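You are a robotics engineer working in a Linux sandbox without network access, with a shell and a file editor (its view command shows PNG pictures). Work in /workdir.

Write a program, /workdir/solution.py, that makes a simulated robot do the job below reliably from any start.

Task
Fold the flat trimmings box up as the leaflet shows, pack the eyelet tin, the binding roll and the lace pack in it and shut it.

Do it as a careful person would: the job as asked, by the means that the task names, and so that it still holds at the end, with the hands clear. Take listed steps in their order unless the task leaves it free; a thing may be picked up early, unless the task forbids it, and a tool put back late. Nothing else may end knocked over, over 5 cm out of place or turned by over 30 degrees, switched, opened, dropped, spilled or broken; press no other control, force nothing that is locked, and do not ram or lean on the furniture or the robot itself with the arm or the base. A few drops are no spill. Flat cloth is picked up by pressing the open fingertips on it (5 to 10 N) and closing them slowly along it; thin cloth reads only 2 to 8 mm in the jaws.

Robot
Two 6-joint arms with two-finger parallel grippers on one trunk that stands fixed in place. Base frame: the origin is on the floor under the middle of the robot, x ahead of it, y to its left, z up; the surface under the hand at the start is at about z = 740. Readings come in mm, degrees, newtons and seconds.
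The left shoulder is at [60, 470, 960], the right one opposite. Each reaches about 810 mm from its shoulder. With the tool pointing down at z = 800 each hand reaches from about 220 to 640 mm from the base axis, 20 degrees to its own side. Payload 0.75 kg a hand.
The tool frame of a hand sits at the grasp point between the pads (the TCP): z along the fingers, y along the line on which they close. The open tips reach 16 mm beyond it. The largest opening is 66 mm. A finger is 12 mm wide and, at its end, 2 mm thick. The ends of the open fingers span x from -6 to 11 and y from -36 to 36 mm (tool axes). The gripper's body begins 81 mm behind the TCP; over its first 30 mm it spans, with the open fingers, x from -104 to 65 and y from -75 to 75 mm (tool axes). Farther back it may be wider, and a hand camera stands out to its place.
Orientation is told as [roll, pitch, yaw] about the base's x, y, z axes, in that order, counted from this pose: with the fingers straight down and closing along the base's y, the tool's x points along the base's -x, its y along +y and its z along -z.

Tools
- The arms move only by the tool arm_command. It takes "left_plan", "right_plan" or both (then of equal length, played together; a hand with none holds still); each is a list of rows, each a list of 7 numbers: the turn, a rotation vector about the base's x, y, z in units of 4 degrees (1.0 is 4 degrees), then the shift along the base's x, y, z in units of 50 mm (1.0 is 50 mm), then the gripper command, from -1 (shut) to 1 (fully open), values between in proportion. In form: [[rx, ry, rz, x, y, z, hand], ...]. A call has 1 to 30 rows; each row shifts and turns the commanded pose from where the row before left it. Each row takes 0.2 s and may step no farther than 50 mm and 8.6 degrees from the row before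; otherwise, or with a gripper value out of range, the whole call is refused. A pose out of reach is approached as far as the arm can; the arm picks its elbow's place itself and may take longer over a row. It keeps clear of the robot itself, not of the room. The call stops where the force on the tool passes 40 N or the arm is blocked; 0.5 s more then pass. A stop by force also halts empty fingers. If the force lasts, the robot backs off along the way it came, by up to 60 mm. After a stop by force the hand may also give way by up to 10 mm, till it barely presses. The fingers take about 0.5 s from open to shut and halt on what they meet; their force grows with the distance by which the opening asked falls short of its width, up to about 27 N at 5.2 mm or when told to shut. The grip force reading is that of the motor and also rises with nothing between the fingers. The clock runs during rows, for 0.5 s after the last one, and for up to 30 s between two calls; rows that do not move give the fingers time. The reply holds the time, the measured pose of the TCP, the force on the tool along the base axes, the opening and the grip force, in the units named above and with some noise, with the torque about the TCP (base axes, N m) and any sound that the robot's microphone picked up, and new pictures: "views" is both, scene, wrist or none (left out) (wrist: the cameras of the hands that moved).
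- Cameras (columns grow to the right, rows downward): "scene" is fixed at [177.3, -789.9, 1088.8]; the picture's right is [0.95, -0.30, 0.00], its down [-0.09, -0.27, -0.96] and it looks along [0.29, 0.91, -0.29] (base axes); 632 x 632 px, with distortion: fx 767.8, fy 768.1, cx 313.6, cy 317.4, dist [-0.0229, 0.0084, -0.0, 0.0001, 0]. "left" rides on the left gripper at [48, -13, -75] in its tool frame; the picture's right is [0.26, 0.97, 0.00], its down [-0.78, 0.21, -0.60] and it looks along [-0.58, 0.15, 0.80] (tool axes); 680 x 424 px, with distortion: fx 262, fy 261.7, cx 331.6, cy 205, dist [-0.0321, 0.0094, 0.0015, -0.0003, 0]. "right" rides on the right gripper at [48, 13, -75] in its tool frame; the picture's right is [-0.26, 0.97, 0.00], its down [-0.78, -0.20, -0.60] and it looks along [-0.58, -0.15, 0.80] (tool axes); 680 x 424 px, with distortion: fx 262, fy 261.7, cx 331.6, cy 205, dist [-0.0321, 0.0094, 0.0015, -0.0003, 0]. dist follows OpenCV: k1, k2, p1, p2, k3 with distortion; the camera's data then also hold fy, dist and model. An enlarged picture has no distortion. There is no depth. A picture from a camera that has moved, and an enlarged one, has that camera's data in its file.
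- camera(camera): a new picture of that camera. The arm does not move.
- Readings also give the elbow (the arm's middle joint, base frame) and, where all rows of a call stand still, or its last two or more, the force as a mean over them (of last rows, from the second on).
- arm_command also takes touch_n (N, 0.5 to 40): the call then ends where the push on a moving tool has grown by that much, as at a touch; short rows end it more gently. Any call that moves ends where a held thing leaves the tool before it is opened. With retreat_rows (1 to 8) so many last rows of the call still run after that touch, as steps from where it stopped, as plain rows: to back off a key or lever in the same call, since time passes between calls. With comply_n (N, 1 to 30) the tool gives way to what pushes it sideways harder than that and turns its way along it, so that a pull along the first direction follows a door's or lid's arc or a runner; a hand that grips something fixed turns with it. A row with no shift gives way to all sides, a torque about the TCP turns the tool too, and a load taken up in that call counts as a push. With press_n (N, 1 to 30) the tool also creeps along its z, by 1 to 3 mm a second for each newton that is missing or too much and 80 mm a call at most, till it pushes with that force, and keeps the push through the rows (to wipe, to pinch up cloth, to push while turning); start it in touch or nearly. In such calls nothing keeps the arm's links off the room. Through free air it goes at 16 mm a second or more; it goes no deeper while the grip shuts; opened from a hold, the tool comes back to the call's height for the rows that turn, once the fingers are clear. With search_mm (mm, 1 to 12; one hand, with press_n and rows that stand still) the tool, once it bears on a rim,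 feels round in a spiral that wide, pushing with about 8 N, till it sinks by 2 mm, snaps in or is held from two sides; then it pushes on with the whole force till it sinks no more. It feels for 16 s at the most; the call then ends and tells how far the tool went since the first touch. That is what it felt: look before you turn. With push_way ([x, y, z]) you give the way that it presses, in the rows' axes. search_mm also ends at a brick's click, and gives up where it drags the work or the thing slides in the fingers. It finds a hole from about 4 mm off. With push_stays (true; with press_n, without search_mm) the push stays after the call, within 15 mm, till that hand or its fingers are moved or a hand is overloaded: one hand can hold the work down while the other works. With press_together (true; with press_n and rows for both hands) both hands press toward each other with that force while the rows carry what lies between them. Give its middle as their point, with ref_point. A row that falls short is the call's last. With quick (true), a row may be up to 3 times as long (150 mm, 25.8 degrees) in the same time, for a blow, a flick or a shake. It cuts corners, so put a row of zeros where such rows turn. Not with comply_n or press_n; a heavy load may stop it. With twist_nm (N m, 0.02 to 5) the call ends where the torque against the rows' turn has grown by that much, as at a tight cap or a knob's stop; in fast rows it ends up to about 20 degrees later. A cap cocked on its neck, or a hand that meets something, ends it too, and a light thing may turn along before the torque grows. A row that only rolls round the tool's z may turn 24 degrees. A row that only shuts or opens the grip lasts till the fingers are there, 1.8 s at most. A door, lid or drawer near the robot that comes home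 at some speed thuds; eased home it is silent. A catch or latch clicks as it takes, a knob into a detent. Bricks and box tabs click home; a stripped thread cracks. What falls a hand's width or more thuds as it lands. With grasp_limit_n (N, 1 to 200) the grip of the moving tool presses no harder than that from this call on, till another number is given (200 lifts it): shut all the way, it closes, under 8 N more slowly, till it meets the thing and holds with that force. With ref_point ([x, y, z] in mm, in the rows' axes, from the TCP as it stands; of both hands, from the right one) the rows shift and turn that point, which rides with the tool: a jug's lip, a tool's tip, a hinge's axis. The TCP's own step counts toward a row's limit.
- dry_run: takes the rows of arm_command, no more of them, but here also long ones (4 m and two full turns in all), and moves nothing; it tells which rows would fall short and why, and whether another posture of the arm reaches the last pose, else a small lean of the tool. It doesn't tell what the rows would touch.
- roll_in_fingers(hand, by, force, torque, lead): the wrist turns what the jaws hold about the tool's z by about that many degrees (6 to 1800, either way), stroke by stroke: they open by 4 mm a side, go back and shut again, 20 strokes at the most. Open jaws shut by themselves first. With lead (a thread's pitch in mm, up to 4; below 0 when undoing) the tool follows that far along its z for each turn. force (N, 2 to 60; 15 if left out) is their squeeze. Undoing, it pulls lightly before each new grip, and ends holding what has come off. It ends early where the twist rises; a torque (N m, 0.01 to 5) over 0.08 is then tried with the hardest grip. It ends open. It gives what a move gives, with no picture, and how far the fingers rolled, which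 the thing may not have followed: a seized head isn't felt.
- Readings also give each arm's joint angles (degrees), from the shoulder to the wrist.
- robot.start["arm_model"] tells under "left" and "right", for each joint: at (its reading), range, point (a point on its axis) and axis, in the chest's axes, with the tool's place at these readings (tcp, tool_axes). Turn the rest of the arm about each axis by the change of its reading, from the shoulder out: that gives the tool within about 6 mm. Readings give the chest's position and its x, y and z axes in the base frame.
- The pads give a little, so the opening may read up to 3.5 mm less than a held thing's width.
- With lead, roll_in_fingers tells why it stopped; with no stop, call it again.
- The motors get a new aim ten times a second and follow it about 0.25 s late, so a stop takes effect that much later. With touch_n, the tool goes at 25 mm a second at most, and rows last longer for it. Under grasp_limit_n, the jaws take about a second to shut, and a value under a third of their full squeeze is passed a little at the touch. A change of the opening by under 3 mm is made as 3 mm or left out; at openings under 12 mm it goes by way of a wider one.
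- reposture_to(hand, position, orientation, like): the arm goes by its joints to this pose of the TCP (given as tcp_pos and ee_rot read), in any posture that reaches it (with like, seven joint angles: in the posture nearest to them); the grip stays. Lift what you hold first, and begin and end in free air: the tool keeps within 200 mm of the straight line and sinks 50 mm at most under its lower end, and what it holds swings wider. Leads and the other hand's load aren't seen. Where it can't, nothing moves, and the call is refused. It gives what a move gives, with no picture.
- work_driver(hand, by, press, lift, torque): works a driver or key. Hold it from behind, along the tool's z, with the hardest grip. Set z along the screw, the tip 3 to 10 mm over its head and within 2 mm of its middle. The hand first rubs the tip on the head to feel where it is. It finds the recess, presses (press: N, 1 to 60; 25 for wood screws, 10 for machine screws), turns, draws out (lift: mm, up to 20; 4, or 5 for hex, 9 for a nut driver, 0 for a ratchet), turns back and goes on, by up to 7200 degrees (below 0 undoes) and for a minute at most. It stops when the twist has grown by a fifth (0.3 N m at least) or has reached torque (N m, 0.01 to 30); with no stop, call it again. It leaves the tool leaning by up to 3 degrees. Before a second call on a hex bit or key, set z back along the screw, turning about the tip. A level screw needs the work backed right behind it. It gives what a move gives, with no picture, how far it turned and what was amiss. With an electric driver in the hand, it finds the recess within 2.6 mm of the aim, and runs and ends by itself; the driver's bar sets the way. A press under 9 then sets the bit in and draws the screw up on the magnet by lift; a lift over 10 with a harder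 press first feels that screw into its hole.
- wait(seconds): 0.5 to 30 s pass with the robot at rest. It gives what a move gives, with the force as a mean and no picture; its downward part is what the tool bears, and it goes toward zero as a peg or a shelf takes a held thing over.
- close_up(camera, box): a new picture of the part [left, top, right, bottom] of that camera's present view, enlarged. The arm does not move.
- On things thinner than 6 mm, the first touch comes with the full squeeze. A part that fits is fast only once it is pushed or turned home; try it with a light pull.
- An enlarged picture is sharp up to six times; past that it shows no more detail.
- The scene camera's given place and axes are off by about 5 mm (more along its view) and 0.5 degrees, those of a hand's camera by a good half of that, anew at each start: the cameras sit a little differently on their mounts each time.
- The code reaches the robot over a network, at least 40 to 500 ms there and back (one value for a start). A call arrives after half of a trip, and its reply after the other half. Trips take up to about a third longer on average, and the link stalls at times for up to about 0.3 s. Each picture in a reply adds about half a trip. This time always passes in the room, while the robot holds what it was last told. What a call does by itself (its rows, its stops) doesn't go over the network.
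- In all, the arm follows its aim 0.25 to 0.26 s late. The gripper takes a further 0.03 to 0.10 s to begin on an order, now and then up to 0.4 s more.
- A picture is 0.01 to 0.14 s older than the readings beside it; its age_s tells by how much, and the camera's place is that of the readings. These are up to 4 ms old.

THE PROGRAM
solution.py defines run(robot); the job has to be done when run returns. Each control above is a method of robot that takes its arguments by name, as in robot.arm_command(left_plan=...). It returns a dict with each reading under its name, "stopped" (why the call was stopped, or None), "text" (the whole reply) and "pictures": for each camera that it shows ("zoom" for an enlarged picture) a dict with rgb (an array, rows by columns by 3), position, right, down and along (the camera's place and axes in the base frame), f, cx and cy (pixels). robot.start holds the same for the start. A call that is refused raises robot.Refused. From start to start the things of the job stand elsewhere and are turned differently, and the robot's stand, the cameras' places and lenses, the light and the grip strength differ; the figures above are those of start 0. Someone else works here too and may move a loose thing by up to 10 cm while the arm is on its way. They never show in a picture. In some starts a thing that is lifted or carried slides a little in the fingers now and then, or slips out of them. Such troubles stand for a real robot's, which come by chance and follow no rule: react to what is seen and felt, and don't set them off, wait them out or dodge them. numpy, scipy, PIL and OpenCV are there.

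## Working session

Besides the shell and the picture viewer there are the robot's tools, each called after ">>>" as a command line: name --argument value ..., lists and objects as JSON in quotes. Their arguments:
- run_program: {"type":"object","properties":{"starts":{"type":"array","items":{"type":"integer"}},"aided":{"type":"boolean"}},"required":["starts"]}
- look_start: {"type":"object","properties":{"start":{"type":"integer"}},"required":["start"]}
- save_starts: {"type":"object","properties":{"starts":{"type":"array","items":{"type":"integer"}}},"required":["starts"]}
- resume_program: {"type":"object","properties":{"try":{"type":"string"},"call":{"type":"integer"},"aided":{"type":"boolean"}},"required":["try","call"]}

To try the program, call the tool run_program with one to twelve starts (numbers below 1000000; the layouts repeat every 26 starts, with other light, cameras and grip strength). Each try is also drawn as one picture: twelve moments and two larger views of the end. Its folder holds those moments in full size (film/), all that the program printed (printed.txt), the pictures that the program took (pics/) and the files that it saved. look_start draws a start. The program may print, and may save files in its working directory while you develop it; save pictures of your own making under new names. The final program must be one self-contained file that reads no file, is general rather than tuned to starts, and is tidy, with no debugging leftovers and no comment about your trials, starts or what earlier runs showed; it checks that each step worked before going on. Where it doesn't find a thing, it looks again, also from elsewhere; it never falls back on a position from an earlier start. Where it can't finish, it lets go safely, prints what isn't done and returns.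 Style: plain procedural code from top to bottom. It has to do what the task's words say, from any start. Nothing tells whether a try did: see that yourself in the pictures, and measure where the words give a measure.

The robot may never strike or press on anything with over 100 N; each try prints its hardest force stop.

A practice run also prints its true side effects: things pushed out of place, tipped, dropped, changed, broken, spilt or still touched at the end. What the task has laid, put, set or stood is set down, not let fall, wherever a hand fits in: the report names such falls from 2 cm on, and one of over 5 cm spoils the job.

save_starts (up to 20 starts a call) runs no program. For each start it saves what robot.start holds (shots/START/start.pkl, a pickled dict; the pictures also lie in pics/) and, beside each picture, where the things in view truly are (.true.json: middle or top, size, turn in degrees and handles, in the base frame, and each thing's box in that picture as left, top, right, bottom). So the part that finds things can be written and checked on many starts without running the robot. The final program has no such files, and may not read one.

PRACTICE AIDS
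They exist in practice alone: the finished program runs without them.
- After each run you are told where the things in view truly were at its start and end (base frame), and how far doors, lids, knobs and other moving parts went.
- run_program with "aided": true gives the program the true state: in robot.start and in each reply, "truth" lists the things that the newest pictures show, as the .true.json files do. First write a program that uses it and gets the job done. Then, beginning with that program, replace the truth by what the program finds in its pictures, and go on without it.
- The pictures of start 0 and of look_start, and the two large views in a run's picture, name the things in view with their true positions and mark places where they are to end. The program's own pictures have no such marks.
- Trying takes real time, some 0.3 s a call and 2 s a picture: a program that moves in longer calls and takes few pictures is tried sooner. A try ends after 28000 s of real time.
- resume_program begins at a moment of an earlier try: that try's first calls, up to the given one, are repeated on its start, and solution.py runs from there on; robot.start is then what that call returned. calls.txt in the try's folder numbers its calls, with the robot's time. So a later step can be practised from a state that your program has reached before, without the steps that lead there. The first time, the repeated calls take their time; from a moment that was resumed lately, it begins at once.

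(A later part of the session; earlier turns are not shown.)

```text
truly, at the end (base frame, mm): flat trimmings box middle [422.0, 32.0, 741.0], turned 150.0 degrees; eyelet tin middle [464.0, 36.0, 751.0], turned -1.0 degrees; flat trimmings box inside top [421.0, 31.0, 743.0], turned 150.0 degrees; binding roll middle [403.0, 71.0, 751.0], turned -49.0 degrees; lace pack middle [482.0, -361.0, 748.0], turned -170.0 degrees; flat trimmings box lid flap middle [373.0, -51.0, 905.0], turned to 66.4 degrees (shut 90.0, open 0.0); flat trimmings box left lid wing middle [450.0, -90.0, 837.0], turned to 95.8 degrees (shut 90.0, open 0.0); flat trimmings box lid middle [368.0, -60.0, 833.0], turned to 45.5 degrees (shut 90.0, open 0.0); flat trimmings box right lid wing middle [303.0, -4.0, 837.0], turned to 99.8 degrees (shut 90.0, open 0.0); flat trimmings box wall top middle [455.0, 89.0, 785.0], turned to 88.4 degrees (shut 90.0, open 0.0); flat trimmings box left back ear middle [447.0, -59.0, 763.0], turned to 87.3 degrees (shut 90.0, open 0.0); flat trimmings box front wall middle [457.0, 92.0, 763.0], turned to 89.3 degrees (shut 90.0, open 0.0); flat trimmings box inner wall middle [453.0, 86.0, 764.0], turned to 90.7 degrees (shut 90.0, open 0.0); flat trimmings box back wall middle [379.0, -42.0, 755.0], turned to 40.0 degrees (shut 90.0, open 0.0); flat trimmings box right side middle [343.0, 79.0, 763.0], turned to 89.0 degrees (shut 90.0, open 0.0); flat trimmings box left side middle [501.0, -14.0, 763.0], turned to 89.0 degrees (shut 90.0, open 0.0)
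truly, parts that move: flat trimmings box inner wall turns from 90 (shut) to 0 (open) degrees: 0 at the start, -5.2 to 109.8 on the way, 90.7 at the end; flat trimmings box wall top turns from 90 (shut) to 0 (open) degrees: -0 at the start, -0 to 116.2 on the way, 88.4 at the end; flat trimmings box front wall turns from 90 (shut) to 0 (open) degrees: -0 at the start, -1 to 90 on the way, 89.3 at the end; flat trimmings box left front ear turns from 90 (shut) to 0 (open) degrees: -0 at the start, -71.2 to 144.4 on the way, 89.5 at the end; flat trimmings box right front ear turns from 90 (shut) to 0 (open) degrees: -0 at the start, -27.1 to 150 on the way, 89.5 at the end; flat trimmings box left side turns from 90 (shut) to 0 (open) degrees: 0 at the start, 0 to 158.5 on the way, 89 at the end; flat trimmings box right side turns from 90 (shut) to 0 (open) degrees: 0 at the start, 0 to 145.8 on the way, 89 at the end; flat trimmings box right back ear turns from 90 (shut) to 0 (open) degrees: 0 at the start, -27.1 to 147.7 on the way, 84.5 at the end
pack the lace pack: the right hand can't reach that
pack the lace pack: the right hand can't reach that
pack the lace pack: the right hand can't reach that
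pack the lace pack: the right hand can't reach that
pack the lace pack: the right hand can't reach that
Stopped: could not pack the lace pack. Not done: packing, shutting.

start 64: the program ran to its end; ended at 1661 s after 857 calls; force stops 2, the hardest at 40 N; side effects: none; picture: runs/107_start64/film.png
truly, at the start (base frame, mm): flat trimmings box middle [473.0, -41.0, 741.0], turned 16.0 degrees; eyelet tin middle [585.0, 226.0, 748.0], turned 68.0 degrees; flat trimmings box inside top [472.0, -40.0, 743.0], turned 16.0 degrees; binding roll middle [534.0, 325.0, 748.0], turned -151.0 degrees; lace pack middle [640.0, -329.0, 748.0], turned 112.0 degrees; flat trimmings box left front ear middle [389.0, -161.0, 741.0], turned to -0.0 degrees (shut 90.0, open 0.0); flat trimmings box left side middle [364.0, -71.0, 741.0], turned to 0.0 degrees (shut 90.0, open 0.0); flat trimmings box front wall middle [497.0, -129.0, 741.0], turned to -0.0 degrees (shut 90.0, open 0.0); flat trimmings box wall top middle [504.0, -153.0, 741.0], turned to -0.0 degrees (shut 90.0, open 0.0); flat trimmings box inner wall middle [510.0, -176.0, 741.0], turned to 0.0 degrees (shut 90.0, open 0.0); flat trimmings box left back ear middle [340.0, 16.0, 741.0], turned to 0.0 degrees (shut 90.0, open 0.0); flat trimmings box back wall middle [448.0, 46.0, 741.0], turned to -0.0 degrees (shut 90.0, open 0.0); flat trimmings box right front ear middle [606.0, -100.0, 741.0], turned to -0.0 degrees (shut 90.0, open 0.0); flat trimmings box right side middle [582.0, -11.0, 741.0], turned to 0.0 degrees (shut 90.0, open 0.0); flat trimmings box left lid wing middle [326.0, 104.0, 741.0], turned to 0.0 degrees (shut 90.0, open 0.0); flat trimmings box lid flap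 middle [404.0, 207.0, 741.0], turned to 0.0 degrees (shut 90.0, open 0.0)
truly, at the end (base frame, mm): flat trimmings box middle [426.0, -26.0, 741.0], turned 29.0 degrees; flat trimmings box inside top [425.0, -24.0, 743.0], turned 29.0 degrees; flat trimmings box wall top middle [458.0, -84.0, 784.0], turned to 94.2 degrees (shut 90.0, open 0.0); flat trimmings box right back ear middle [452.0, 65.0, 763.0], turned to 89.3 degrees (shut 90.0, open 0.0); flat trimmings box back wall middle [391.0, 35.0, 763.0], turned to 87.1 degrees (shut 90.0, open 0.0); flat trimmings box front wall middle [460.0, -86.0, 763.0], turned to 89.3 degrees (shut 90.0, open 0.0); flat trimmings box lid flap middle [454.0, -76.0, 765.0], turned to 85.6 degrees (shut 90.0, open 0.0); flat trimmings box inner wall middle [456.0, -80.0, 763.0], turned to 84.9 degrees (shut 90.0, open 0.0); flat trimmings box left side middle [346.0, -71.0, 763.0], turned to 89.7 degrees (shut 90.0, open 0.0); flat trimmings box left lid wing middle [348.0, -64.0, 767.0], turned to 90.1 degrees (shut 90.0, open 0.0); flat trimmings box lid middle [422.0, -20.0, 783.0], turned to 93.8 degrees (shut 90.0, open 0.0); flat trimmings box right lid wing middle [499.0, 20.0, 767.0], turned to 91.9 degrees (shut 90.0, open 0.0); flat trimmings box right side middle [506.0, 19.0, 763.0], turned to 89.7 degrees (shut 90.0, open 0.0); leaflet middle [755.0, 64.0, 873.0], turned -87.0 degrees
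truly, parts that move: flat trimmings box left front ear turns from 90 (shut) to 0 (open) degrees: -0 at the start, -25.5 to 150.7 on the way, 89.5 at the end; flat trimmings box left side turns from 90 (shut) to 0 (open) degrees: 0 at the start, 0 to 145.2 on the way, 89.7 at the end; flat trimmings box front wall turns from 90 (shut) to 0 (open) degrees: -0 at the start, -0.2 to 90 on the way, 89.3 at the end; flat trimmings box wall top turns from 90 (shut) to 0 (open) degrees: -0 at the start, -0 to 108.3 on the way, 94.2 at the end; flat trimmings box inner wall turns from 90 (shut) to 0 (open) degrees: 0 at the start, -0.6 to 109.8 on the way, 84.9 at the end; flat trimmings box left back ear turns from 90 (shut) to 0 (open) degrees: 0 at the start, -25.5 to 148.9 on the way, 89.3 at the end; flat trimmings box back wall turns from 90 (shut) to 0 (open) degrees: -0 at the start, -0.4 to 90.6 on the way, 87.1 at the end; flat trimmings box right front ear turns from 90 (shut) to 0 (open) degrees: -0 at the start, -39.1 to 148.9 on the way, 89.5 at the end
lock the front wall: the card has jammed
shut the lid: stopped in row 1 (right hand): the force on the tool passed its limit at 40 N (the readings are from after the stop); the commanded pose is now the measured one
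shut the lid: stopped in row 15 (right hand): the force on the tool passed its limit at 40 N (the readings are from after the stop); the commanded pose is now the measured one
The box is folded, packed and shut.

start 65: the program ran to its end; ended at 1743 s after 914 calls; force stops 2, the hardest at 48 N; side effects: none; picture: runs/107_start65/film.png
truly, at the start (base frame, mm): flat trimmings box middle [369.0, -16.0, 741.0], turned -34.0 degrees; eyelet tin middle [531.0, 287.0, 748.0], turned 35.0 degrees; flat trimmings box inside top [370.0, -14.0, 743.0], turned -34.0 degrees; binding roll middle [290.0, 377.0, 748.0], turned -54.0 degrees; lace pack middle [440.0, -303.0, 748.0], turned 158.0 degrees; flat trimmings box front wall middle [318.0, -91.0, 741.0], turned to -0.0 degrees (shut 90.0, open 0.0); flat trimmings box wall top middle [304.0, -112.0, 741.0], turned to -0.0 degrees (shut 90.0, open 0.0); flat trimmings box left front ear middle [223.0, -30.0, 741.0], turned to -0.0 degrees (shut 90.0, open 0.0); flat trimmings box inner wall middle [291.0, -132.0, 741.0], turned to 0.0 degrees (shut 90.0, open 0.0); flat trimmings box left side middle [275.0, 48.0, 741.0], turned to 0.0 degrees (shut 90.0, open 0.0); flat trimmings box right front ear middle [411.0, -156.0, 741.0], turned to -0.0 degrees (shut 90.0, open 0.0); flat trimmings box right side middle [463.0, -79.0, 741.0], turned to 0.0 degrees (shut 90.0, open 0.0); flat trimmings box back wall middle [419.0, 60.0, 741.0], turned to -0.0 degrees (shut 90.0, open 0.0); flat trimmings box left back ear middle [325.0, 122.0, 741.0], turned to 0.0 degrees (shut 90.0, open 0.0); flat trimmings box left lid wing middle [383.0, 191.0, 741.0], turned to 0.0 degrees (shut 90.0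, open 0.0); flat trimmings box right back ear middle [513.0, -4.0, 741.0], turned to 0.0 degrees (shut 90.0, open 0.0)
truly, at the end (base frame, mm): flat trimmings box middle [417.0, -29.0, 741.0], turned 28.0 degrees; eyelet tin middle [440.0, 5.0, 751.0], turned 154.0 degrees; flat trimmings box inside top [416.0, -27.0, 743.0], turned 28.0 degrees; binding roll middle [378.0, -25.0, 751.0], turned 95.0 degrees; lace pack middle [434.0, -48.0, 751.0], turned 29.0 degrees; flat trimmings box left front ear middle [391.0, -117.0, 763.0], turned to 89.5 degrees (shut 90.0, open 0.0); flat trimmings box wall top middle [448.0, -87.0, 784.0], turned to 90.8 degrees (shut 90.0, open 0.0); flat trimmings box right back ear middle [445.0, 61.0, 762.0], turned to 89.4 degrees (shut 90.0, open 0.0); flat trimmings box back wall middle [384.0, 33.0, 763.0], turned to 87.3 degrees (shut 90.0, open 0.0); flat trimmings box front wall middle [450.0, -90.0, 763.0], turned to 89.3 degrees (shut 90.0, open 0.0); flat trimmings box inner wall middle [446.0, -84.0, 763.0], turned to 88.3 degrees (shut 90.0, open 0.0); flat trimmings box lid flap middle [444.0, -80.0, 761.0], turned to 84.1 degrees (shut 90.0, open 0.0); flat trimmings box left side middle [336.0, -72.0, 763.0], turned to 89.6 degrees (shut 90.0, open 0.0); flat trimmings box left lid wing middle [338.0, -65.0, 765.0], turned to 91.2 degrees (shut 90.0, open 0.0); flat trimmings box lid middle [414.0, -22.0, 781.0], turned to 95.4 degrees (shut 90.0, open 0.0); flat trimmings box right lid wing middle [490.0, 16.0, 765.0], turned to 97.0 degrees (shut 90.0, open 0.0)
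truly, parts that move: flat trimmings box front wall turns from 90 (shut) to 0 (open) degrees: -0 at the start, -0.2 to 90.8 on the way, 89.3 at the end; flat trimmings box wall top turns from 90 (shut) to 0 (open) degrees: -0 at the start, -0 to 113.6 on the way, 90.8 at the end; flat trimmings box left front ear turns from 90 (shut) to 0 (open) degrees: -0 at the start, -31.9 to 154.8 on the way, 89.5 at the end; flat trimmings box inner wall turns from 90 (shut) to 0 (open) degrees: 0 at the start, -7.1 to 109.1 on the way, 88.3 at the end; flat trimmings box left side turns from 90 (shut) to 0 (open) degrees: 0 at the start, 0 to 147.6 on the way, 89.6 at the end; flat trimmings box right front ear turns from 90 (shut) to 0 (open) degrees: -0 at the start, -71.7 to 149.4 on the way, 89.5 at the end; flat trimmings box right side turns from 90 (shut) to 0 (open) degrees: 0 at the start, 0 to 158.7 on the way, 91 at the end; flat trimmings box back wall turns from 90 (shut) to 0 (open) degrees: -0 at the start, -0.3 to 90.7 on the way, 87.3 at the end
shut the lid: stopped in row 1 (left hand): the force on the tool passed its limit at 40 N (the readings are from after the stop); the commanded pose is now the measured one
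shut the lid: stopped in row 17 (left hand): the force on the tool passed its limit at 48 N (the readings are from after the stop); the commanded pose is now the measured one
The box is folded, packed and shut.

start 66: the program ran to its end; ended at 1467 s after 815 calls; force stops 0; side effects: none; picture: runs/107_start66/film.png
truly, at the start (base frame, mm): flat trimmings box middle [480.0, -144.0, 741.0], turned 19.0 degrees; eyelet tin middle [595.0, 287.0, 748.0], turned -75.0 degrees; flat trimmings box inside top [479.0, -143.0, 743.0], turned 19.0 degrees; binding roll middle [502.0, 170.0, 748.0], turned -160.0 degrees; lace pack middle [572.0, -345.0, 748.0], turned -153.0 degrees; flat trimmings box left side middle [373.0, -181.0, 741.0], turned to 0.0 degrees (shut 90.0, open 0.0); flat trimmings box left front ear middle [403.0, -269.0, 741.0], turned to -0.0 degrees (shut 90.0, open 0.0); flat trimmings box left back ear middle [344.0, -96.0, 741.0], turned to 0.0 degrees (shut 90.0, open 0.0); flat trimmings box front wall middle [509.0, -230.0, 741.0], turned to -0.0 degrees (shut 90.0, open 0.0); flat trimmings box wall top middle [517.0, -254.0, 741.0], turned to -0.0 degrees (shut 90.0, open 0.0); flat trimmings box back wall middle [450.0, -59.0, 741.0], turned to -0.0 degrees (shut 90.0, open 0.0); flat trimmings box inner wall middle [525.0, -277.0, 741.0], turned to 0.0 degrees (shut 90.0, open 0.0); flat trimmings box left lid wing middle [324.0, -9.0, 741.0], turned to 0.0 degrees (shut 90.0, open 0.0); flat trimmings box lid flap middle [396.0, 99.0, 741.0], turned to 0.0 degrees (shut 90.0, open 0.0); flat trimmings box lid middle [422.0, 22.0, 741.0], turned to 0.0 degrees (shut 90.0, open 0.0); flat trimmings box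 right side middle [587.0, -108.0, 741.0], turned to 0.0 degrees (shut 90.0, open 0.0)
truly, at the end (base frame, mm): flat trimmings box middle [424.0, -39.0, 741.0], turned 29.0 degrees; flat trimmings box inside top [423.0, -38.0, 743.0], turned 29.0 degrees; binding roll middle [383.0, -37.0, 751.0], turned -160.0 degrees; lace pack middle [437.0, -61.0, 751.0], turned -151.0 degrees; flat trimmings box left front ear middle [400.0, -128.0, 763.0], turned to 89.5 degrees (shut 90.0, open 0.0); flat trimmings box wall top middle [456.0, -97.0, 785.0], turned to 85.7 degrees (shut 90.0, open 0.0); flat trimmings box back wall middle [389.0, 22.0, 763.0], turned to 87.2 degrees (shut 90.0, open 0.0); flat trimmings box front wall middle [458.0, -100.0, 763.0], turned to 89.3 degrees (shut 90.0, open 0.0); flat trimmings box inner wall middle [454.0, -93.0, 764.0], turned to 93.3 degrees (shut 90.0, open 0.0); flat trimmings box lid flap middle [452.0, -90.0, 764.0], turned to 85.4 degrees (shut 90.0, open 0.0); flat trimmings box left side middle [344.0, -84.0, 763.0], turned to 89.5 degrees (shut 90.0, open 0.0); flat trimmings box left lid wing middle [348.0, -77.0, 767.0], turned to 98.3 degrees (shut 90.0, open 0.0); flat trimmings box lid middle [420.0, -33.0, 783.0], turned to 94.2 degrees (shut 90.0, open 0.0); flat trimmings box right lid wing middle [496.0, 7.0, 767.0], turned to 94.3 degrees (shut 90.0, open 0.0); flat trimmings box right side middle [504.0, 6.0, 763.0], turned to 89.9 degrees (shut 90.0, open 0.0)
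truly, parts that move: flat trimmings box left side turns from 90 (shut) to 0 (open) degrees: 0 at the start, 0 to 146.7 on the way, 89.5 at the end; flat trimmings box left front ear turns from 90 (shut) to 0 (open) degrees: -0 at the start, -28.2 to 150.6 on the way, 89.5 at the end; flat trimmings box left back ear turns from 90 (shut) to 0 (open) degrees: 0 at the start, -28.2 to 145.1 on the way, 89.3 at the end; flat trimmings box front wall turns from 90 (shut) to 0 (open) degrees: -0 at the start, -0.2 to 90 on the way, 89.3 at the end; flat trimmings box wall top turns from 90 (shut) to 0 (open) degrees: -0 at the start, -0 to 107.1 on the way, 85.7 at the end; flat trimmings box back wall turns from 90 (shut) to 0 (open) degrees: -0 at the start, -0.4 to 90.7 on the way, 87.2 at the end; flat trimmings box inner wall turns from 90 (shut) to 0 (open) degrees: 0 at the start, -3.9 to 109.7 on the way, 93.3 at the end; flat trimmings box left lid wing turns from 90 (shut) to 0 (open) degrees: 0 at the start, 0 to 171.3 on the way, 98.3 at the end
put the binding roll aside: the binding roll was missed
The box is folded, packed and shut.

start 67: the program ran to its end; ended at 1450 s after 800 calls; force stops 0; side effects: none; picture: runs/107_start67/film.png
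truly, at the start (base frame, mm): flat trimmings box middle [474.0, -16.0, 741.0], turned -10.0 degrees; eyelet tin middle [379.0, 342.0, 748.0], turned -113.0 degrees; flat trimmings box inside top [475.0, -15.0, 743.0], turned -10.0 degrees; binding roll middle [629.0, 287.0, 748.0], turned 77.0 degrees; lace pack middle [426.0, -299.0, 748.0], turned 54.0 degrees; flat trimmings box left lid wing middle [402.0, 177.0, 741.0], turned to 0.0 degrees (shut 90.0, open 0.0); flat trimmings box left back ear middle [378.0, 91.0, 741.0], turned to 0.0 degrees (shut 90.0, open 0.0); flat trimmings box lid middle [504.0, 158.0, 741.0], turned to 0.0 degrees (shut 90.0, open 0.0); flat trimmings box lid flap middle [517.0, 238.0, 741.0], turned to 0.0 degrees (shut 90.0, open 0.0); flat trimmings box back wall middle [489.0, 73.0, 741.0], turned to -0.0 degrees (shut 90.0, open 0.0); flat trimmings box left front ear middle [348.0, -89.0, 741.0], turned to -0.0 degrees (shut 90.0, open 0.0); flat trimmings box left side middle [363.0, 2.0, 741.0], turned to 0.0 degrees (shut 90.0, open 0.0); flat trimmings box wall top middle [455.0, -130.0, 741.0], turned to -0.0 degrees (shut 90.0, open 0.0); flat trimmings box inner wall middle [451.0, -154.0, 741.0], turned to 0.0 degrees (shut 90.0, open 0.0); flat trimmings box front wall middle [459.0, -106.0, 741.0], turned to -0.0 degrees (shut 90.0, open 0.0); flat trimmings box right lid wing middle [606.0, 143.0, 741.0], turned to 0.0 degrees (shut 90.0, open 0.0)
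truly, at the end (base frame, mm): flat trimmings box middle [423.0, -40.0, 741.0], turned 29.0 degrees; flat trimmings box inside top [422.0, -38.0, 743.0], turned 29.0 degrees; binding roll middle [381.0, -36.0, 751.0], turned 78.0 degrees; flat trimmings box left front ear middle [399.0, -129.0, 763.0], turned to 89.5 degrees (shut 90.0, open 0.0); flat trimmings box wall top middle [455.0, -98.0, 785.0], turned to 86.9 degrees (shut 90.0, open 0.0); flat trimmings box right back ear middle [450.0, 50.0, 763.0], turned to 89.3 degrees (shut 90.0, open 0.0); flat trimmings box front wall middle [457.0, -100.0, 763.0], turned to 89.3 degrees (shut 90.0, open 0.0); flat trimmings box back wall middle [389.0, 21.0, 763.0], turned to 87.2 degrees (shut 90.0, open 0.0); flat trimmings box inner wall middle [454.0, -94.0, 764.0], turned to 92.1 degrees (shut 90.0, open 0.0); flat trimmings box lid flap middle [451.0, -90.0, 765.0], turned to 85.6 degrees (shut 90.0, open 0.0); flat trimmings box left side middle [343.0, -85.0, 763.0], turned to 89.5 degrees (shut 90.0, open 0.0); flat trimmings box left lid wing middle [347.0, -77.0, 767.0], turned to 97.7 degrees (shut 90.0, open 0.0); flat trimmings box lid middle [420.0, -34.0, 783.0], turned to 94.0 degrees (shut 90.0, open 0.0); flat trimmings box right side middle [503.0, 5.0, 763.0], turned to 89.5 degrees (shut 90.0, open 0.0)
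truly, parts that move: flat trimmings box left lid wing turns from 90 (shut) to 0 (open) degrees: 0 at the start, 0 to 169.3 on the way, 97.7 at the end; flat trimmings box left back ear turns from 90 (shut) to 0 (open) degrees: 0 at the start, -29.3 to 146 on the way, 89.3 at the end; flat trimmings box lid turns from 90 (shut) to 0 (open) degrees: 0 at the start, -0.1 to 94 on the way, 94 at the end; flat trimmings box lid flap turns from 90 (shut) to 0 (open) degrees: 0 at the start, 0 to 129.5 on the way, 85.6 at the end; flat trimmings box back wall turns from 90 (shut) to 0 (open) degrees: -0 at the start, -0.4 to 90.6 on the way, 87.2 at the end; flat trimmings box left front ear turns from 90 (shut) to 0 (open) degrees: -0 at the start, -29.3 to 151.4 on the way, 89.5 at the end; flat trimmings box left side turns from 90 (shut) to 0 (open) degrees: 0 at the start, 0 to 146.9 on the way, 89.5 at the end; flat trimmings box wall top turns from 90 (shut) to 0 (open) degrees: -0 at the start, -0 to 110.8 on the way, 86.9 at the end
The box is folded, packed and shut.
```

```bash
cd /workdir/runs; for s in 52 61 63; do echo == $s; awk '/== pack the/{p=1} p' 107_start$s/log.txt | cut -c1-140 | head -42; done
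```

```text
== 52
663 == pack the eyelet tin
663 grasp eyelet tin (30 0 1 30.2 30.2) 3.6
663 grasp eyelet tin (30 0 1 30.2 30.2) 3.6
665 hover eyelet tin [454. 382.9 -156.3] [505.9 419.4 168.8] (511.0 421.0 749.0)
665 grasp eyelet tin (30 0 1 30.2 30.2) 3.6
667 hover eyelet tin [505.9 419.4 168.8] [528.4 435.1 142.1] (530.0 434.0 748.0)
667 grasp eyelet tin (30 0 1 30.2 30.2) 3.6
669 hover eyelet tin [528.4 435.1 142.1] [527.6 435.1 168. ] (530.0 434.0 748.0)
670 STOP stopped in row 4 (left hand): the force on the tool passed its limit at 60 N (the readings are from after the stop); the commanded 
670 TROUBLE stopped in row 4 (left hand): the force on the tool passed its limit at 60 N (the readings are from after the stop); the command
681 see agree 0.84 [420.8 -27.5 30.2] [-0.2 2.5 0.2]
681 == pack the eyelet tin
681 grasp eyelet tin (30 0 1 30.2 30.2) 3.5
681 grasp eyelet tin (30 0 1 30.2 30.2) 3.5
683 hover eyelet tin [529.4 437.3 59.2] [527.6 435. 131.9] (530.0 434.0 748.0)
684 STOP stopped in row 4 (left hand): the force on the tool passed its limit at 51 N (the readings are from after the stop); the commanded 
684 TROUBLE stopped in row 4 (left hand): the force on the tool passed its limit at 51 N (the readings are from after the stop); the command
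695 see agree 0.83 [420.8 -27.4 30.3] [-0.2 2.6 0.3]
695 == pack the eyelet tin
695 grasp eyelet tin (30 0 1 30.3 30.3) 3.4
695 grasp eyelet tin (30 0 1 30.3 30.3) 3.4
697 hover eyelet tin [528.8 438. 54.4] [527.7 435. 156.1] (530.0 434.0 748.0)
698 STOP stopped in row 4 (left hand): the force on the tool passed its limit at 62 N (the readings are from after the stop); the commanded 
698 TROUBLE stopped in row 4 (left hand): the force on the tool passed its limit at 62 N (the readings are from after the stop); the command
709 see agree 0.84 [420.6 -27.5 30.2] [-0.4 2.5 0.2]
709 == pack the eyelet tin
709 grasp eyelet tin (30 0 1 30.2 30.2) 3.5
709 grasp eyelet tin (30 0 1 30.2 30.2) 3.5
711 hover eyelet tin [528.9 437. 68.1] [527.6 435.2 149.9] (530.0 434.0 748.0)
712 STOP stopped in row 4 (left hand): the force on the tool passed its limit at 50 N (the readings are from after the stop); the commanded 
712 TROUBLE stopped in row 4 (left hand): the force on the tool passed its limit at 50 N (the readings are from after the stop); the command
723 see agree 0.83 [420.8 -27.6 30.2] [-0.2 2.4 0.2]
723 == pack the eyelet tin
723 grasp eyelet tin (30 0 1 30.2 30.2) 3.5
723 grasp eyelet tin (30 0 1 30.2 30.2) 3.5
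725 hover eyelet tin [529.3 437.5 53.9] [527.5 435.3 166.6] (530.0 434.0 748.0)
726 STOP stopped in row 4 (left hand): the force on the tool passed its limit at 61 N (the readings are from after the stop); the commanded 
726 TROUBLE stopped in row 4 (left hand): the force on the tool passed its limit at 61 N (the readings are from after the stop); the command
737 see agree 0.84 [420.8 -27.5 30.2] [-0.2 2.5 0.2]
737 GAVE UP could not pack the eyelet tin
== 61
775 == pack the eyelet tin
775 grasp eyelet tin (30 0 1 114.4 99.4) 3.0
775 grasp eyelet tin (30 0 1 114.4 99.4) 3.0
777 hover eyelet tin [504.9 349.8 70. ] [505.3 346.9 107.4] (509.0 352.0 748.0)
784 took eyelet tin 50.0 [1.3 -0.4 0.2]
794 set eyelet tin 50.0 [1.1 -0.1 2.7] [0. 0. 0.]
799 see agree 0.65 [423.6 25.4 -210.6] [-5.4 -5.6 -0.6] fl=68/60 nwg=96/103 fbe=84/88
799 == pack the binding roll
799 grasp binding roll (0 0 1 -30.6 -30.6) 4.5
799 grasp binding roll (0 0 1 -30.6 -30.6) 4.5
802 hover binding roll [419. 381.3 120.8] [419. 381.7 168.3] (422.0 384.0 748.0)
810 took binding roll 51.1 [-0.8 -0.1 -0.7]
821 set binding roll 51.1 [-0. 0.1 1.6] [0. 0. 0.]
826 see agree 0.65 [423.5 25.7 -210.6] [-5.5 -5.3 -0.6] fl=67/60 ns=86/89 nwg=95/103 fbe=84/88
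826 == pack the lace pack
826 choose (10 -14 -1 242.6 59.4) 1.6
826 grasp lace pack (10 -14 -1 242.6 59.4) 1.6
826 choose (10 -14 -1 242.6 59.4) 1.6
826 grasp lace pack (10 -14 -1 242.6 59.4) 1.6
828 hover lace pack [453.1 -329.9 176.6] [452.9 -329.7 177.5] (460.0 -325.0 748.0)
836 took lace pack 30.3 [0.6 -1. 0.5]
848 set lace pack 0.0 [-0.4 -1.1 -3.5] [0. 0. 0.]
848 TROUBLE the lace pack has slipped out
853 see agree 0.64 [423.5 25.7 -210.6] [-5.5 -5.3 -0.6] fl=67/60 ns=86/89 nwg=96/103 fbe=84/88
856 == pack the lace pack
856 choose (20 -14 1 236.4 59.4) 2.6
856 grasp lace pack (20 -14 1 236.4 59.4) 2.6
856 choose (20 -14 1 236.4 59.4) 2.6
856 grasp lace pack (20 -14 1 236.4 59.4) 2.6
859 hover lace pack [448.7 -338.9 170.4] [449.8 -340. 170.6] (456.0 -334.0 748.0)
866 took lace pack 30.0 [0.8 -0.6 0.4]
867 STOP stopped in row 3 (right hand): the held thing left the tool; the commanded pose is now the measured one ()
867 TROUBLE stopped in row 3 (right hand): the held thing left the tool; the commanded pose is now the measured one
879 see agree 0.65 [423.5 25.9 -210.6] [-5.5 -5.1 -0.6] fl=66/60 ns=86/89 nwg=96/103
882 == pack the lace pack
882 choose (20 -14 1 229.4 59.4) 2.6
882 grasp lace pack (20 -14 1 229.4 59.4) 2.6
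882 choose (20 -14 1 229.4 59.4) 2.6
882 grasp lace pack (20 -14 1 229.4 59.4) 2.6
885 hover lace pack [442.9 -348.3 163.4] [443. -349.3 164. ] (449.0 -343.0 748.0)
893 took lace pack 24.1 [-0.9 0.3 2.7]
906 set lace pack 0.0 [-0.4 0.2 -1.6] [0. 0. 0.]
== 63
729 == pack the eyelet tin
729 grasp eyelet tin (30 0 1 99.2 99.2) 3.6
729 grasp eyelet tin (30 0 1 99.2 99.2) 3.6
731 hover eyelet tin [345.8 289.2 110.3] [345.9 287. -148.5] (345.0 290.0 748.0)
739 took eyelet tin 49.6 [-0.2 1.2 -0.5]
750 set eyelet tin 49.6 [0.4 -0.4 -0.2] [0. 0. 0.]
755 see agree 0.88 [421.8 30.4 -210.8] [-0.2 -1.6 -0.8]
755 == pack the binding roll
755 grasp binding roll (0 0 1 149.2 149.2) 4.4
755 grasp binding roll (0 0 1 149.2 149.2) 4.4
757 hover binding roll [580.4 336.8 146.8] [579.5 338.1 155.1] (578.0 341.0 748.0)
765 took binding roll 48.7 [-1.4 0.6 -1. ]
776 set binding roll 48.7 [-0.6 -0.4 -0. ] [0. 0. 0.]
781 see agree 0.85 [421.8 30.5 -210.8] [-0.2 -1.5 -0.8]
781 == pack the lace pack
781 choose (20 0 1 34.0 59.2) -3.1
781 grasp lace pack (20 0 1 34.0 59.2) -3.1
781 aside lace pack [560. -359.7 124. ] [480 -365 0] 80.2
781 grasp lace pack (0 0 1 34.0 90) 6.7
783 hover lace pack [560. -359.7 124. ] [558. -363.8 123.2] (563.0 -360.0 748.0)
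791 took lace pack 27.0 [-0.3 0.1 -1.5]
798 set lace pack 27.0 [0.3 0.5 -0.3] [0. 0. 0.]
803 choose (20 0 1 89.7 59.2) -3.1
803 grasp lace pack (20 0 1 89.7 59.2) -3.1
805 hover lace pack [482.7 -363.9 179.7] [480.2 -364.2 179.7] (486.0 -361.0 748.0)
813 took lace pack 27.0 [-1.5 -1.5 -1.6]
814 unreachable [49. 74.4 16.3 -25.2 82.9 83.1] [48.3 64.3 35. -25.7 73.4 84.7] (<lambda> pack bring move)
814 TROUBLE the right hand can't reach that
820 see agree 0.89 [421.8 30.4 -210.8] [-0.2 -1.6 -0.8]
820 == pack the lace pack
820 choose (20 0 1 -266.9 59.2) -3.1
820 grasp lace pack (20 0 1 -266.9 59.2) -3.1
820 aside lace pack [490.5 -362.2 -176.9] [480 -365 0] 10.8
820 grasp lace pack (0 0 -1 -86.9 90) 3.5
822 hover lace pack [490.5 -362.2 -176.9] [485. -364.2 -179.8] (490.0 -361.0 748.0)
830 took lace pack 27.3 [0.9 -0.8 -0.6]
839 set lace pack 27.0 [0. 0.7 -0.4] [0. 0. 0.]
845 choose (20 0 1 87.2 59.2) -3.1
845 grasp lace pack (20 0 1 87.2 59.2) -3.1
847 hover lace pack [482.3 -364.2 177.2] [480.8 -364.7 177.1] (486.0 -361.0 748.0)
854 took lace pack 27.0 [0.5 0.3 -0.7]
855 unreachable [49.2 74.5 16.2 -24.2 83.1 82.1] [48.4 64.3 34.7 -24.6 73.7 83.7] (<lambda> pack bring move)
```

```bash
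cd /workdir/runs; awk '/== lock the front/{p=1} p' 107_start54/log.txt | cut -c1-130 | head -75; grep -E "bent|see" 107_start54/log.txt | cut -c1-130 | head -16
```

```text
347 == lock the front wall
356 lift left 20 1 table 1.2 level 1.1 edge 0.3 behind 10.9
357 gap -1.0 6.8
362 see agree 0.90 [396.6 25.2 155.7] [-1.4 3.2 0.7] wt=13/4 iw=0/10
362 == lock the front wall
372 l [0 0 2] [-29 -150 6] [-29 -118 38] err [-2 -3 -3] g 44.2
373 l [0 -1 3] [-28 -144 13] [-28 -113 44] err [-1 -3 -2] g 44.2
374 l [-1 -1 3] [-26 -136 15] [-26 -105 47] err [1 -3 -1] g 44.5
375 l [-1 -2 3] [-25 -131 16] [-25 -99 48] err [2 -4 1] g 45.2
376 l [-1 -3 3] [-25 -129 15] [-24 -97 47] err [3 -8 0] g 45.6
377 l ramp 6.2 0.4 [-24 -127 16] [-24 -94 48] err [ 3 -12 -4] g 45.9
378 l ramp 7.7 0.3 [-24 -123 20] [-25 -91 52] err [3 -8 -1] g 45.6
379 l ramp 9.2 0.4 [-29 -99 26] [-30 -68 58] err [-2 15 5] g 44.9
386 see agree 0.87 [396. 23.7 156. ] [-2. 3.7 1. ] wt=41/54 iw=27/13
386 == lock the front wall
392 l top [ 1 -74 69] [ 1 -72 69] err [1 -6 -4] g 2.0
399 see agree 0.82 [395.2 23.3 156.3] [-1.8 3.3 0.3] fw=38 wt=34/40 iw=14/7
399 == lock the front wall
404 l [0 0 2] [ 1 -143 14] [ 1 -111 46] err [1 -1 -3] g 45.9
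405 l [0 0 3] [ 0 -127 23] [ 0 -95 55] err [0 0 -3] g 45.9
406 l [0 1 3] [ 1 -108 29] [ 1 -76 62] err [1 3 0] g 45.9
407 l [0 1 3] [ 2 -100 30] [ 2 -68 63] err [2 1 1] g 45.9
408 l [0 0 3] [ 2 -91 27] [ 3 -61 57] err [2 -2 -2] g 42.8
409 l [0 0 3] [ 2 -84 28] [ 3 -54 55] err [3 -3 0] g 39.8
410 l [0 -1 2] [ 4 -81 27] [ 4 -51 50] err [4 -5 2] g 37.4
411 l [-1 -2 0] [ 5 -79 28] [ 5 -48 46] err [5 -5 5] g 36.4
412 l [-1 -2 -2] [ 6 -76 22] [ 6 -43 37] err [6 0 4] g 36.0
413 l [0 -1 -1] [-1 -74 13] [-1 -37 24] err [-1 6 -3] g 39.1
414 l [0 0 0] [-1 -75 15] [-1 -36 21] err [-1 9 -1] g 38.8
415 l [0 0 3] [ 0 -92 8] [ 1 -50 11] err [1 -7 -6] g 41.8
416 l [0 -1 4] [ 4 -93 9] [ 5 -51 9] err [4 -7 -3] g 42.2
417 l [-1 -1 3] [ 3 -89 13] [ 4 -47 13] err [4 -3 1] g 41.8
419 l pinch 0 [ 3 -89 8] [ 4 -60 8] err [3 -9 -1] g 29.2
420 l pinch 0 [ 2 -89 8] [ 3 -60 8] err [3 -9 -1] g 28.9
421 l pinch 0 [ 3 -88 8] [ 4 -59 8] err [3 -8 -1] g 28.9
422 l pinch 0 [ 3 -88 9] [ 4 -59 9] err [4 -8 0] g 28.9
429 see agree 0.86 [396.5 24. 156.1] [-1.5 3. 1.1] fw=44 wt=48 iw=36
429 == lock the front wall
434 l [0 0 1] [ 1 -127 17] [ 1 -94 50] err [1 -1 -3] g 45.9
435 l [0 0 2] [ 1 -106 26] [ 1 -74 59] err [1 3 -1] g 45.9
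436 l [0 1 2] [ 1 -89 28] [ 1 -57 60] err [1 1 0] g 45.9
437 l [0 0 3] [ 2 -85 25] [ 1 -55 52] err [2 -3 -3] g 40.5
438 l [0 -1 3] [ 4 -83 25] [ 5 -55 48] err [4 -8 0] g 36.4
439 l [-1 -2 0] [ 7 -83 28] [ 7 -52 47] err [7 -8 6] g 36.4
440 l [-1 -3 -5] [ 9 -80 28] [ 9 -46 44] err [9 -3 10] g 37.1
441 l [-1 -2 -6] [ 9 -80 31] [10 -44 42] err [10 -1 15] g 37.1
441 TROUBLE the card has jammed
448 see agree 0.85 [396.4 23. 155.8] [-1.6 3. 0.8] wt=48/52 iw=45/40
448 == lock the front wall
453 l [0 0 1] [ 0 -126 17] [ 0 -94 49] err [0 -2 -2] g 45.9
454 l [0 0 2] [ 1 -106 24] [ 0 -74 57] err [0 2 -2] g 45.9
455 l [0 0 3] [-1 -87 27] [-1 -56 57] err [-1 2 -2] g 43.2
456 l [0 0 4] [ 1 -84 26] [ 1 -54 53] err [1 -3 -2] g 40.5
457 l [0 -1 3] [ 4 -82 26] [ 4 -53 49] err [4 -7 1] g 36.0
458 l [-1 -2 1] [ 6 -80 27] [ 7 -49 46] err [7 -6 5] g 36.7
459 l [-1 -2 -3] [ 8 -78 26] [ 9 -44 42] err [8 -1 9] g 37.4
460 l [-1 -2 -6] [ 9 -77 28] [10 -41 39] err [10 2 12] g 37.4
461 l [0 -1 -6] [10 -77 31] [11 -38 38] err [11 6 16] g 40.5
461 TROUBLE the card has jammed
468 see agree 0.85 [395.5 21.2 155.6] [-1.5 3.2 0.6] wt=44/48 iw=44/40
468 == lock the front wall
473 l [0 0 1] [ 0 -126 17] [ 0 -94 50] err [0 -1 -3] g 45.9
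474 l [0 0 2] [ 2 -106 26] [ 1 -74 58] err [1 2 -1] g 45.6
475 l [0 1 3] [-2 -88 26] [-2 -55 58] err [-2 2 -2] g 45.6
476 l [0 0 4] [ 0 -85 25] [ 0 -54 52] err [0 -3 -3] g 41.1
477 l [0 -1 3] [ 4 -82 27] [ 4 -54 49] err [4 -7 1] g 35.4
478 l [-1 -2 1] [ 6 -81 28] [ 6 -50 47] err [6 -6 6] g 36.0
479 l [-1 -2 -4] [ 9 -78 27] [10 -44 43] err [10 -2 10] g 37.1
480 l [-1 -2 -6] [10 -78 30] [11 -43 41] err [10 1 14] g 36.7
480 TROUBLE the card has jammed
487 see agree 0.85 [395.2 19.9 155.4] [-0.8 2.9 0.4] wt=42/48 iw=43/37
487 == lock the front wall
492 l [0 0 1] [ 2 -126 18] [ 2 -93 50] err [2 0 -3] g 46.2
493 l [0 0 3] [ 0 -109 24] [ 1 -77 56] err [0 -1 -3] g 45.9
494 l [0 1 4] [ 0 -86 27] [ 0 -56 57] err [0 3 -2] g 43.2
63 see agree 0.91 [407. 23.1 155.7] [-2. 3.1 0.7]
75 see agree 0.89 [394.1 22.9 156. ] [-1.9 2.9 1. ]
90 see agree 0.88 [392.9 23.4 155.9] [-1.1 3.4 0.9] fs=5
105 see agree 0.83 [389.2 23.1 155.4] [-1.8 3.1 0.4] fs=19
135 bent far side 4.7 15.2 149.6
144 see agree 0.86 [387.8 23.1 154.9] [-1.2 3.1 0.9] fs=93 fbe=-37 ffe=-37
161 see agree 0.92 [438.5 56.4 159.9] [-1.5 4.4 0.9]
176 see agree 0.90 [437.6 58.8 160. ] [-2.4 3.8 1. ] ns=17
205 bent near side 5.9 14.9 147.3
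213 see agree 0.93 [439.1 59. 159.5] [-1.9 4. 0.5] ns=86 nbe=-11 nfe=-11
239 see agree 0.93 [440. 66.3 157.2] [-2. 4.3 0.2] ns=79 nbe=81
268 see agree 0.94 [439.3 65.9 156.9] [-1.7 3.9 0.9] ns=87 nfe=88
285 see agree 0.93 [398.1 23.9 155.8] [-0.9 2.9 0.8]
315 see agree 0.90 [397.7 24.6 155.9] [-1.3 3.6 0.9] fs=82 fbe=88
347 see agree 0.92 [396.7 25. 155.7] [-1.3 3. 0.7] fs=90 fbe=78 ffe=88
362 see agree 0.90 [396.6 25.2 155.7] [-1.4 3.2 0.7] wt=13/4 iw=0/10
```

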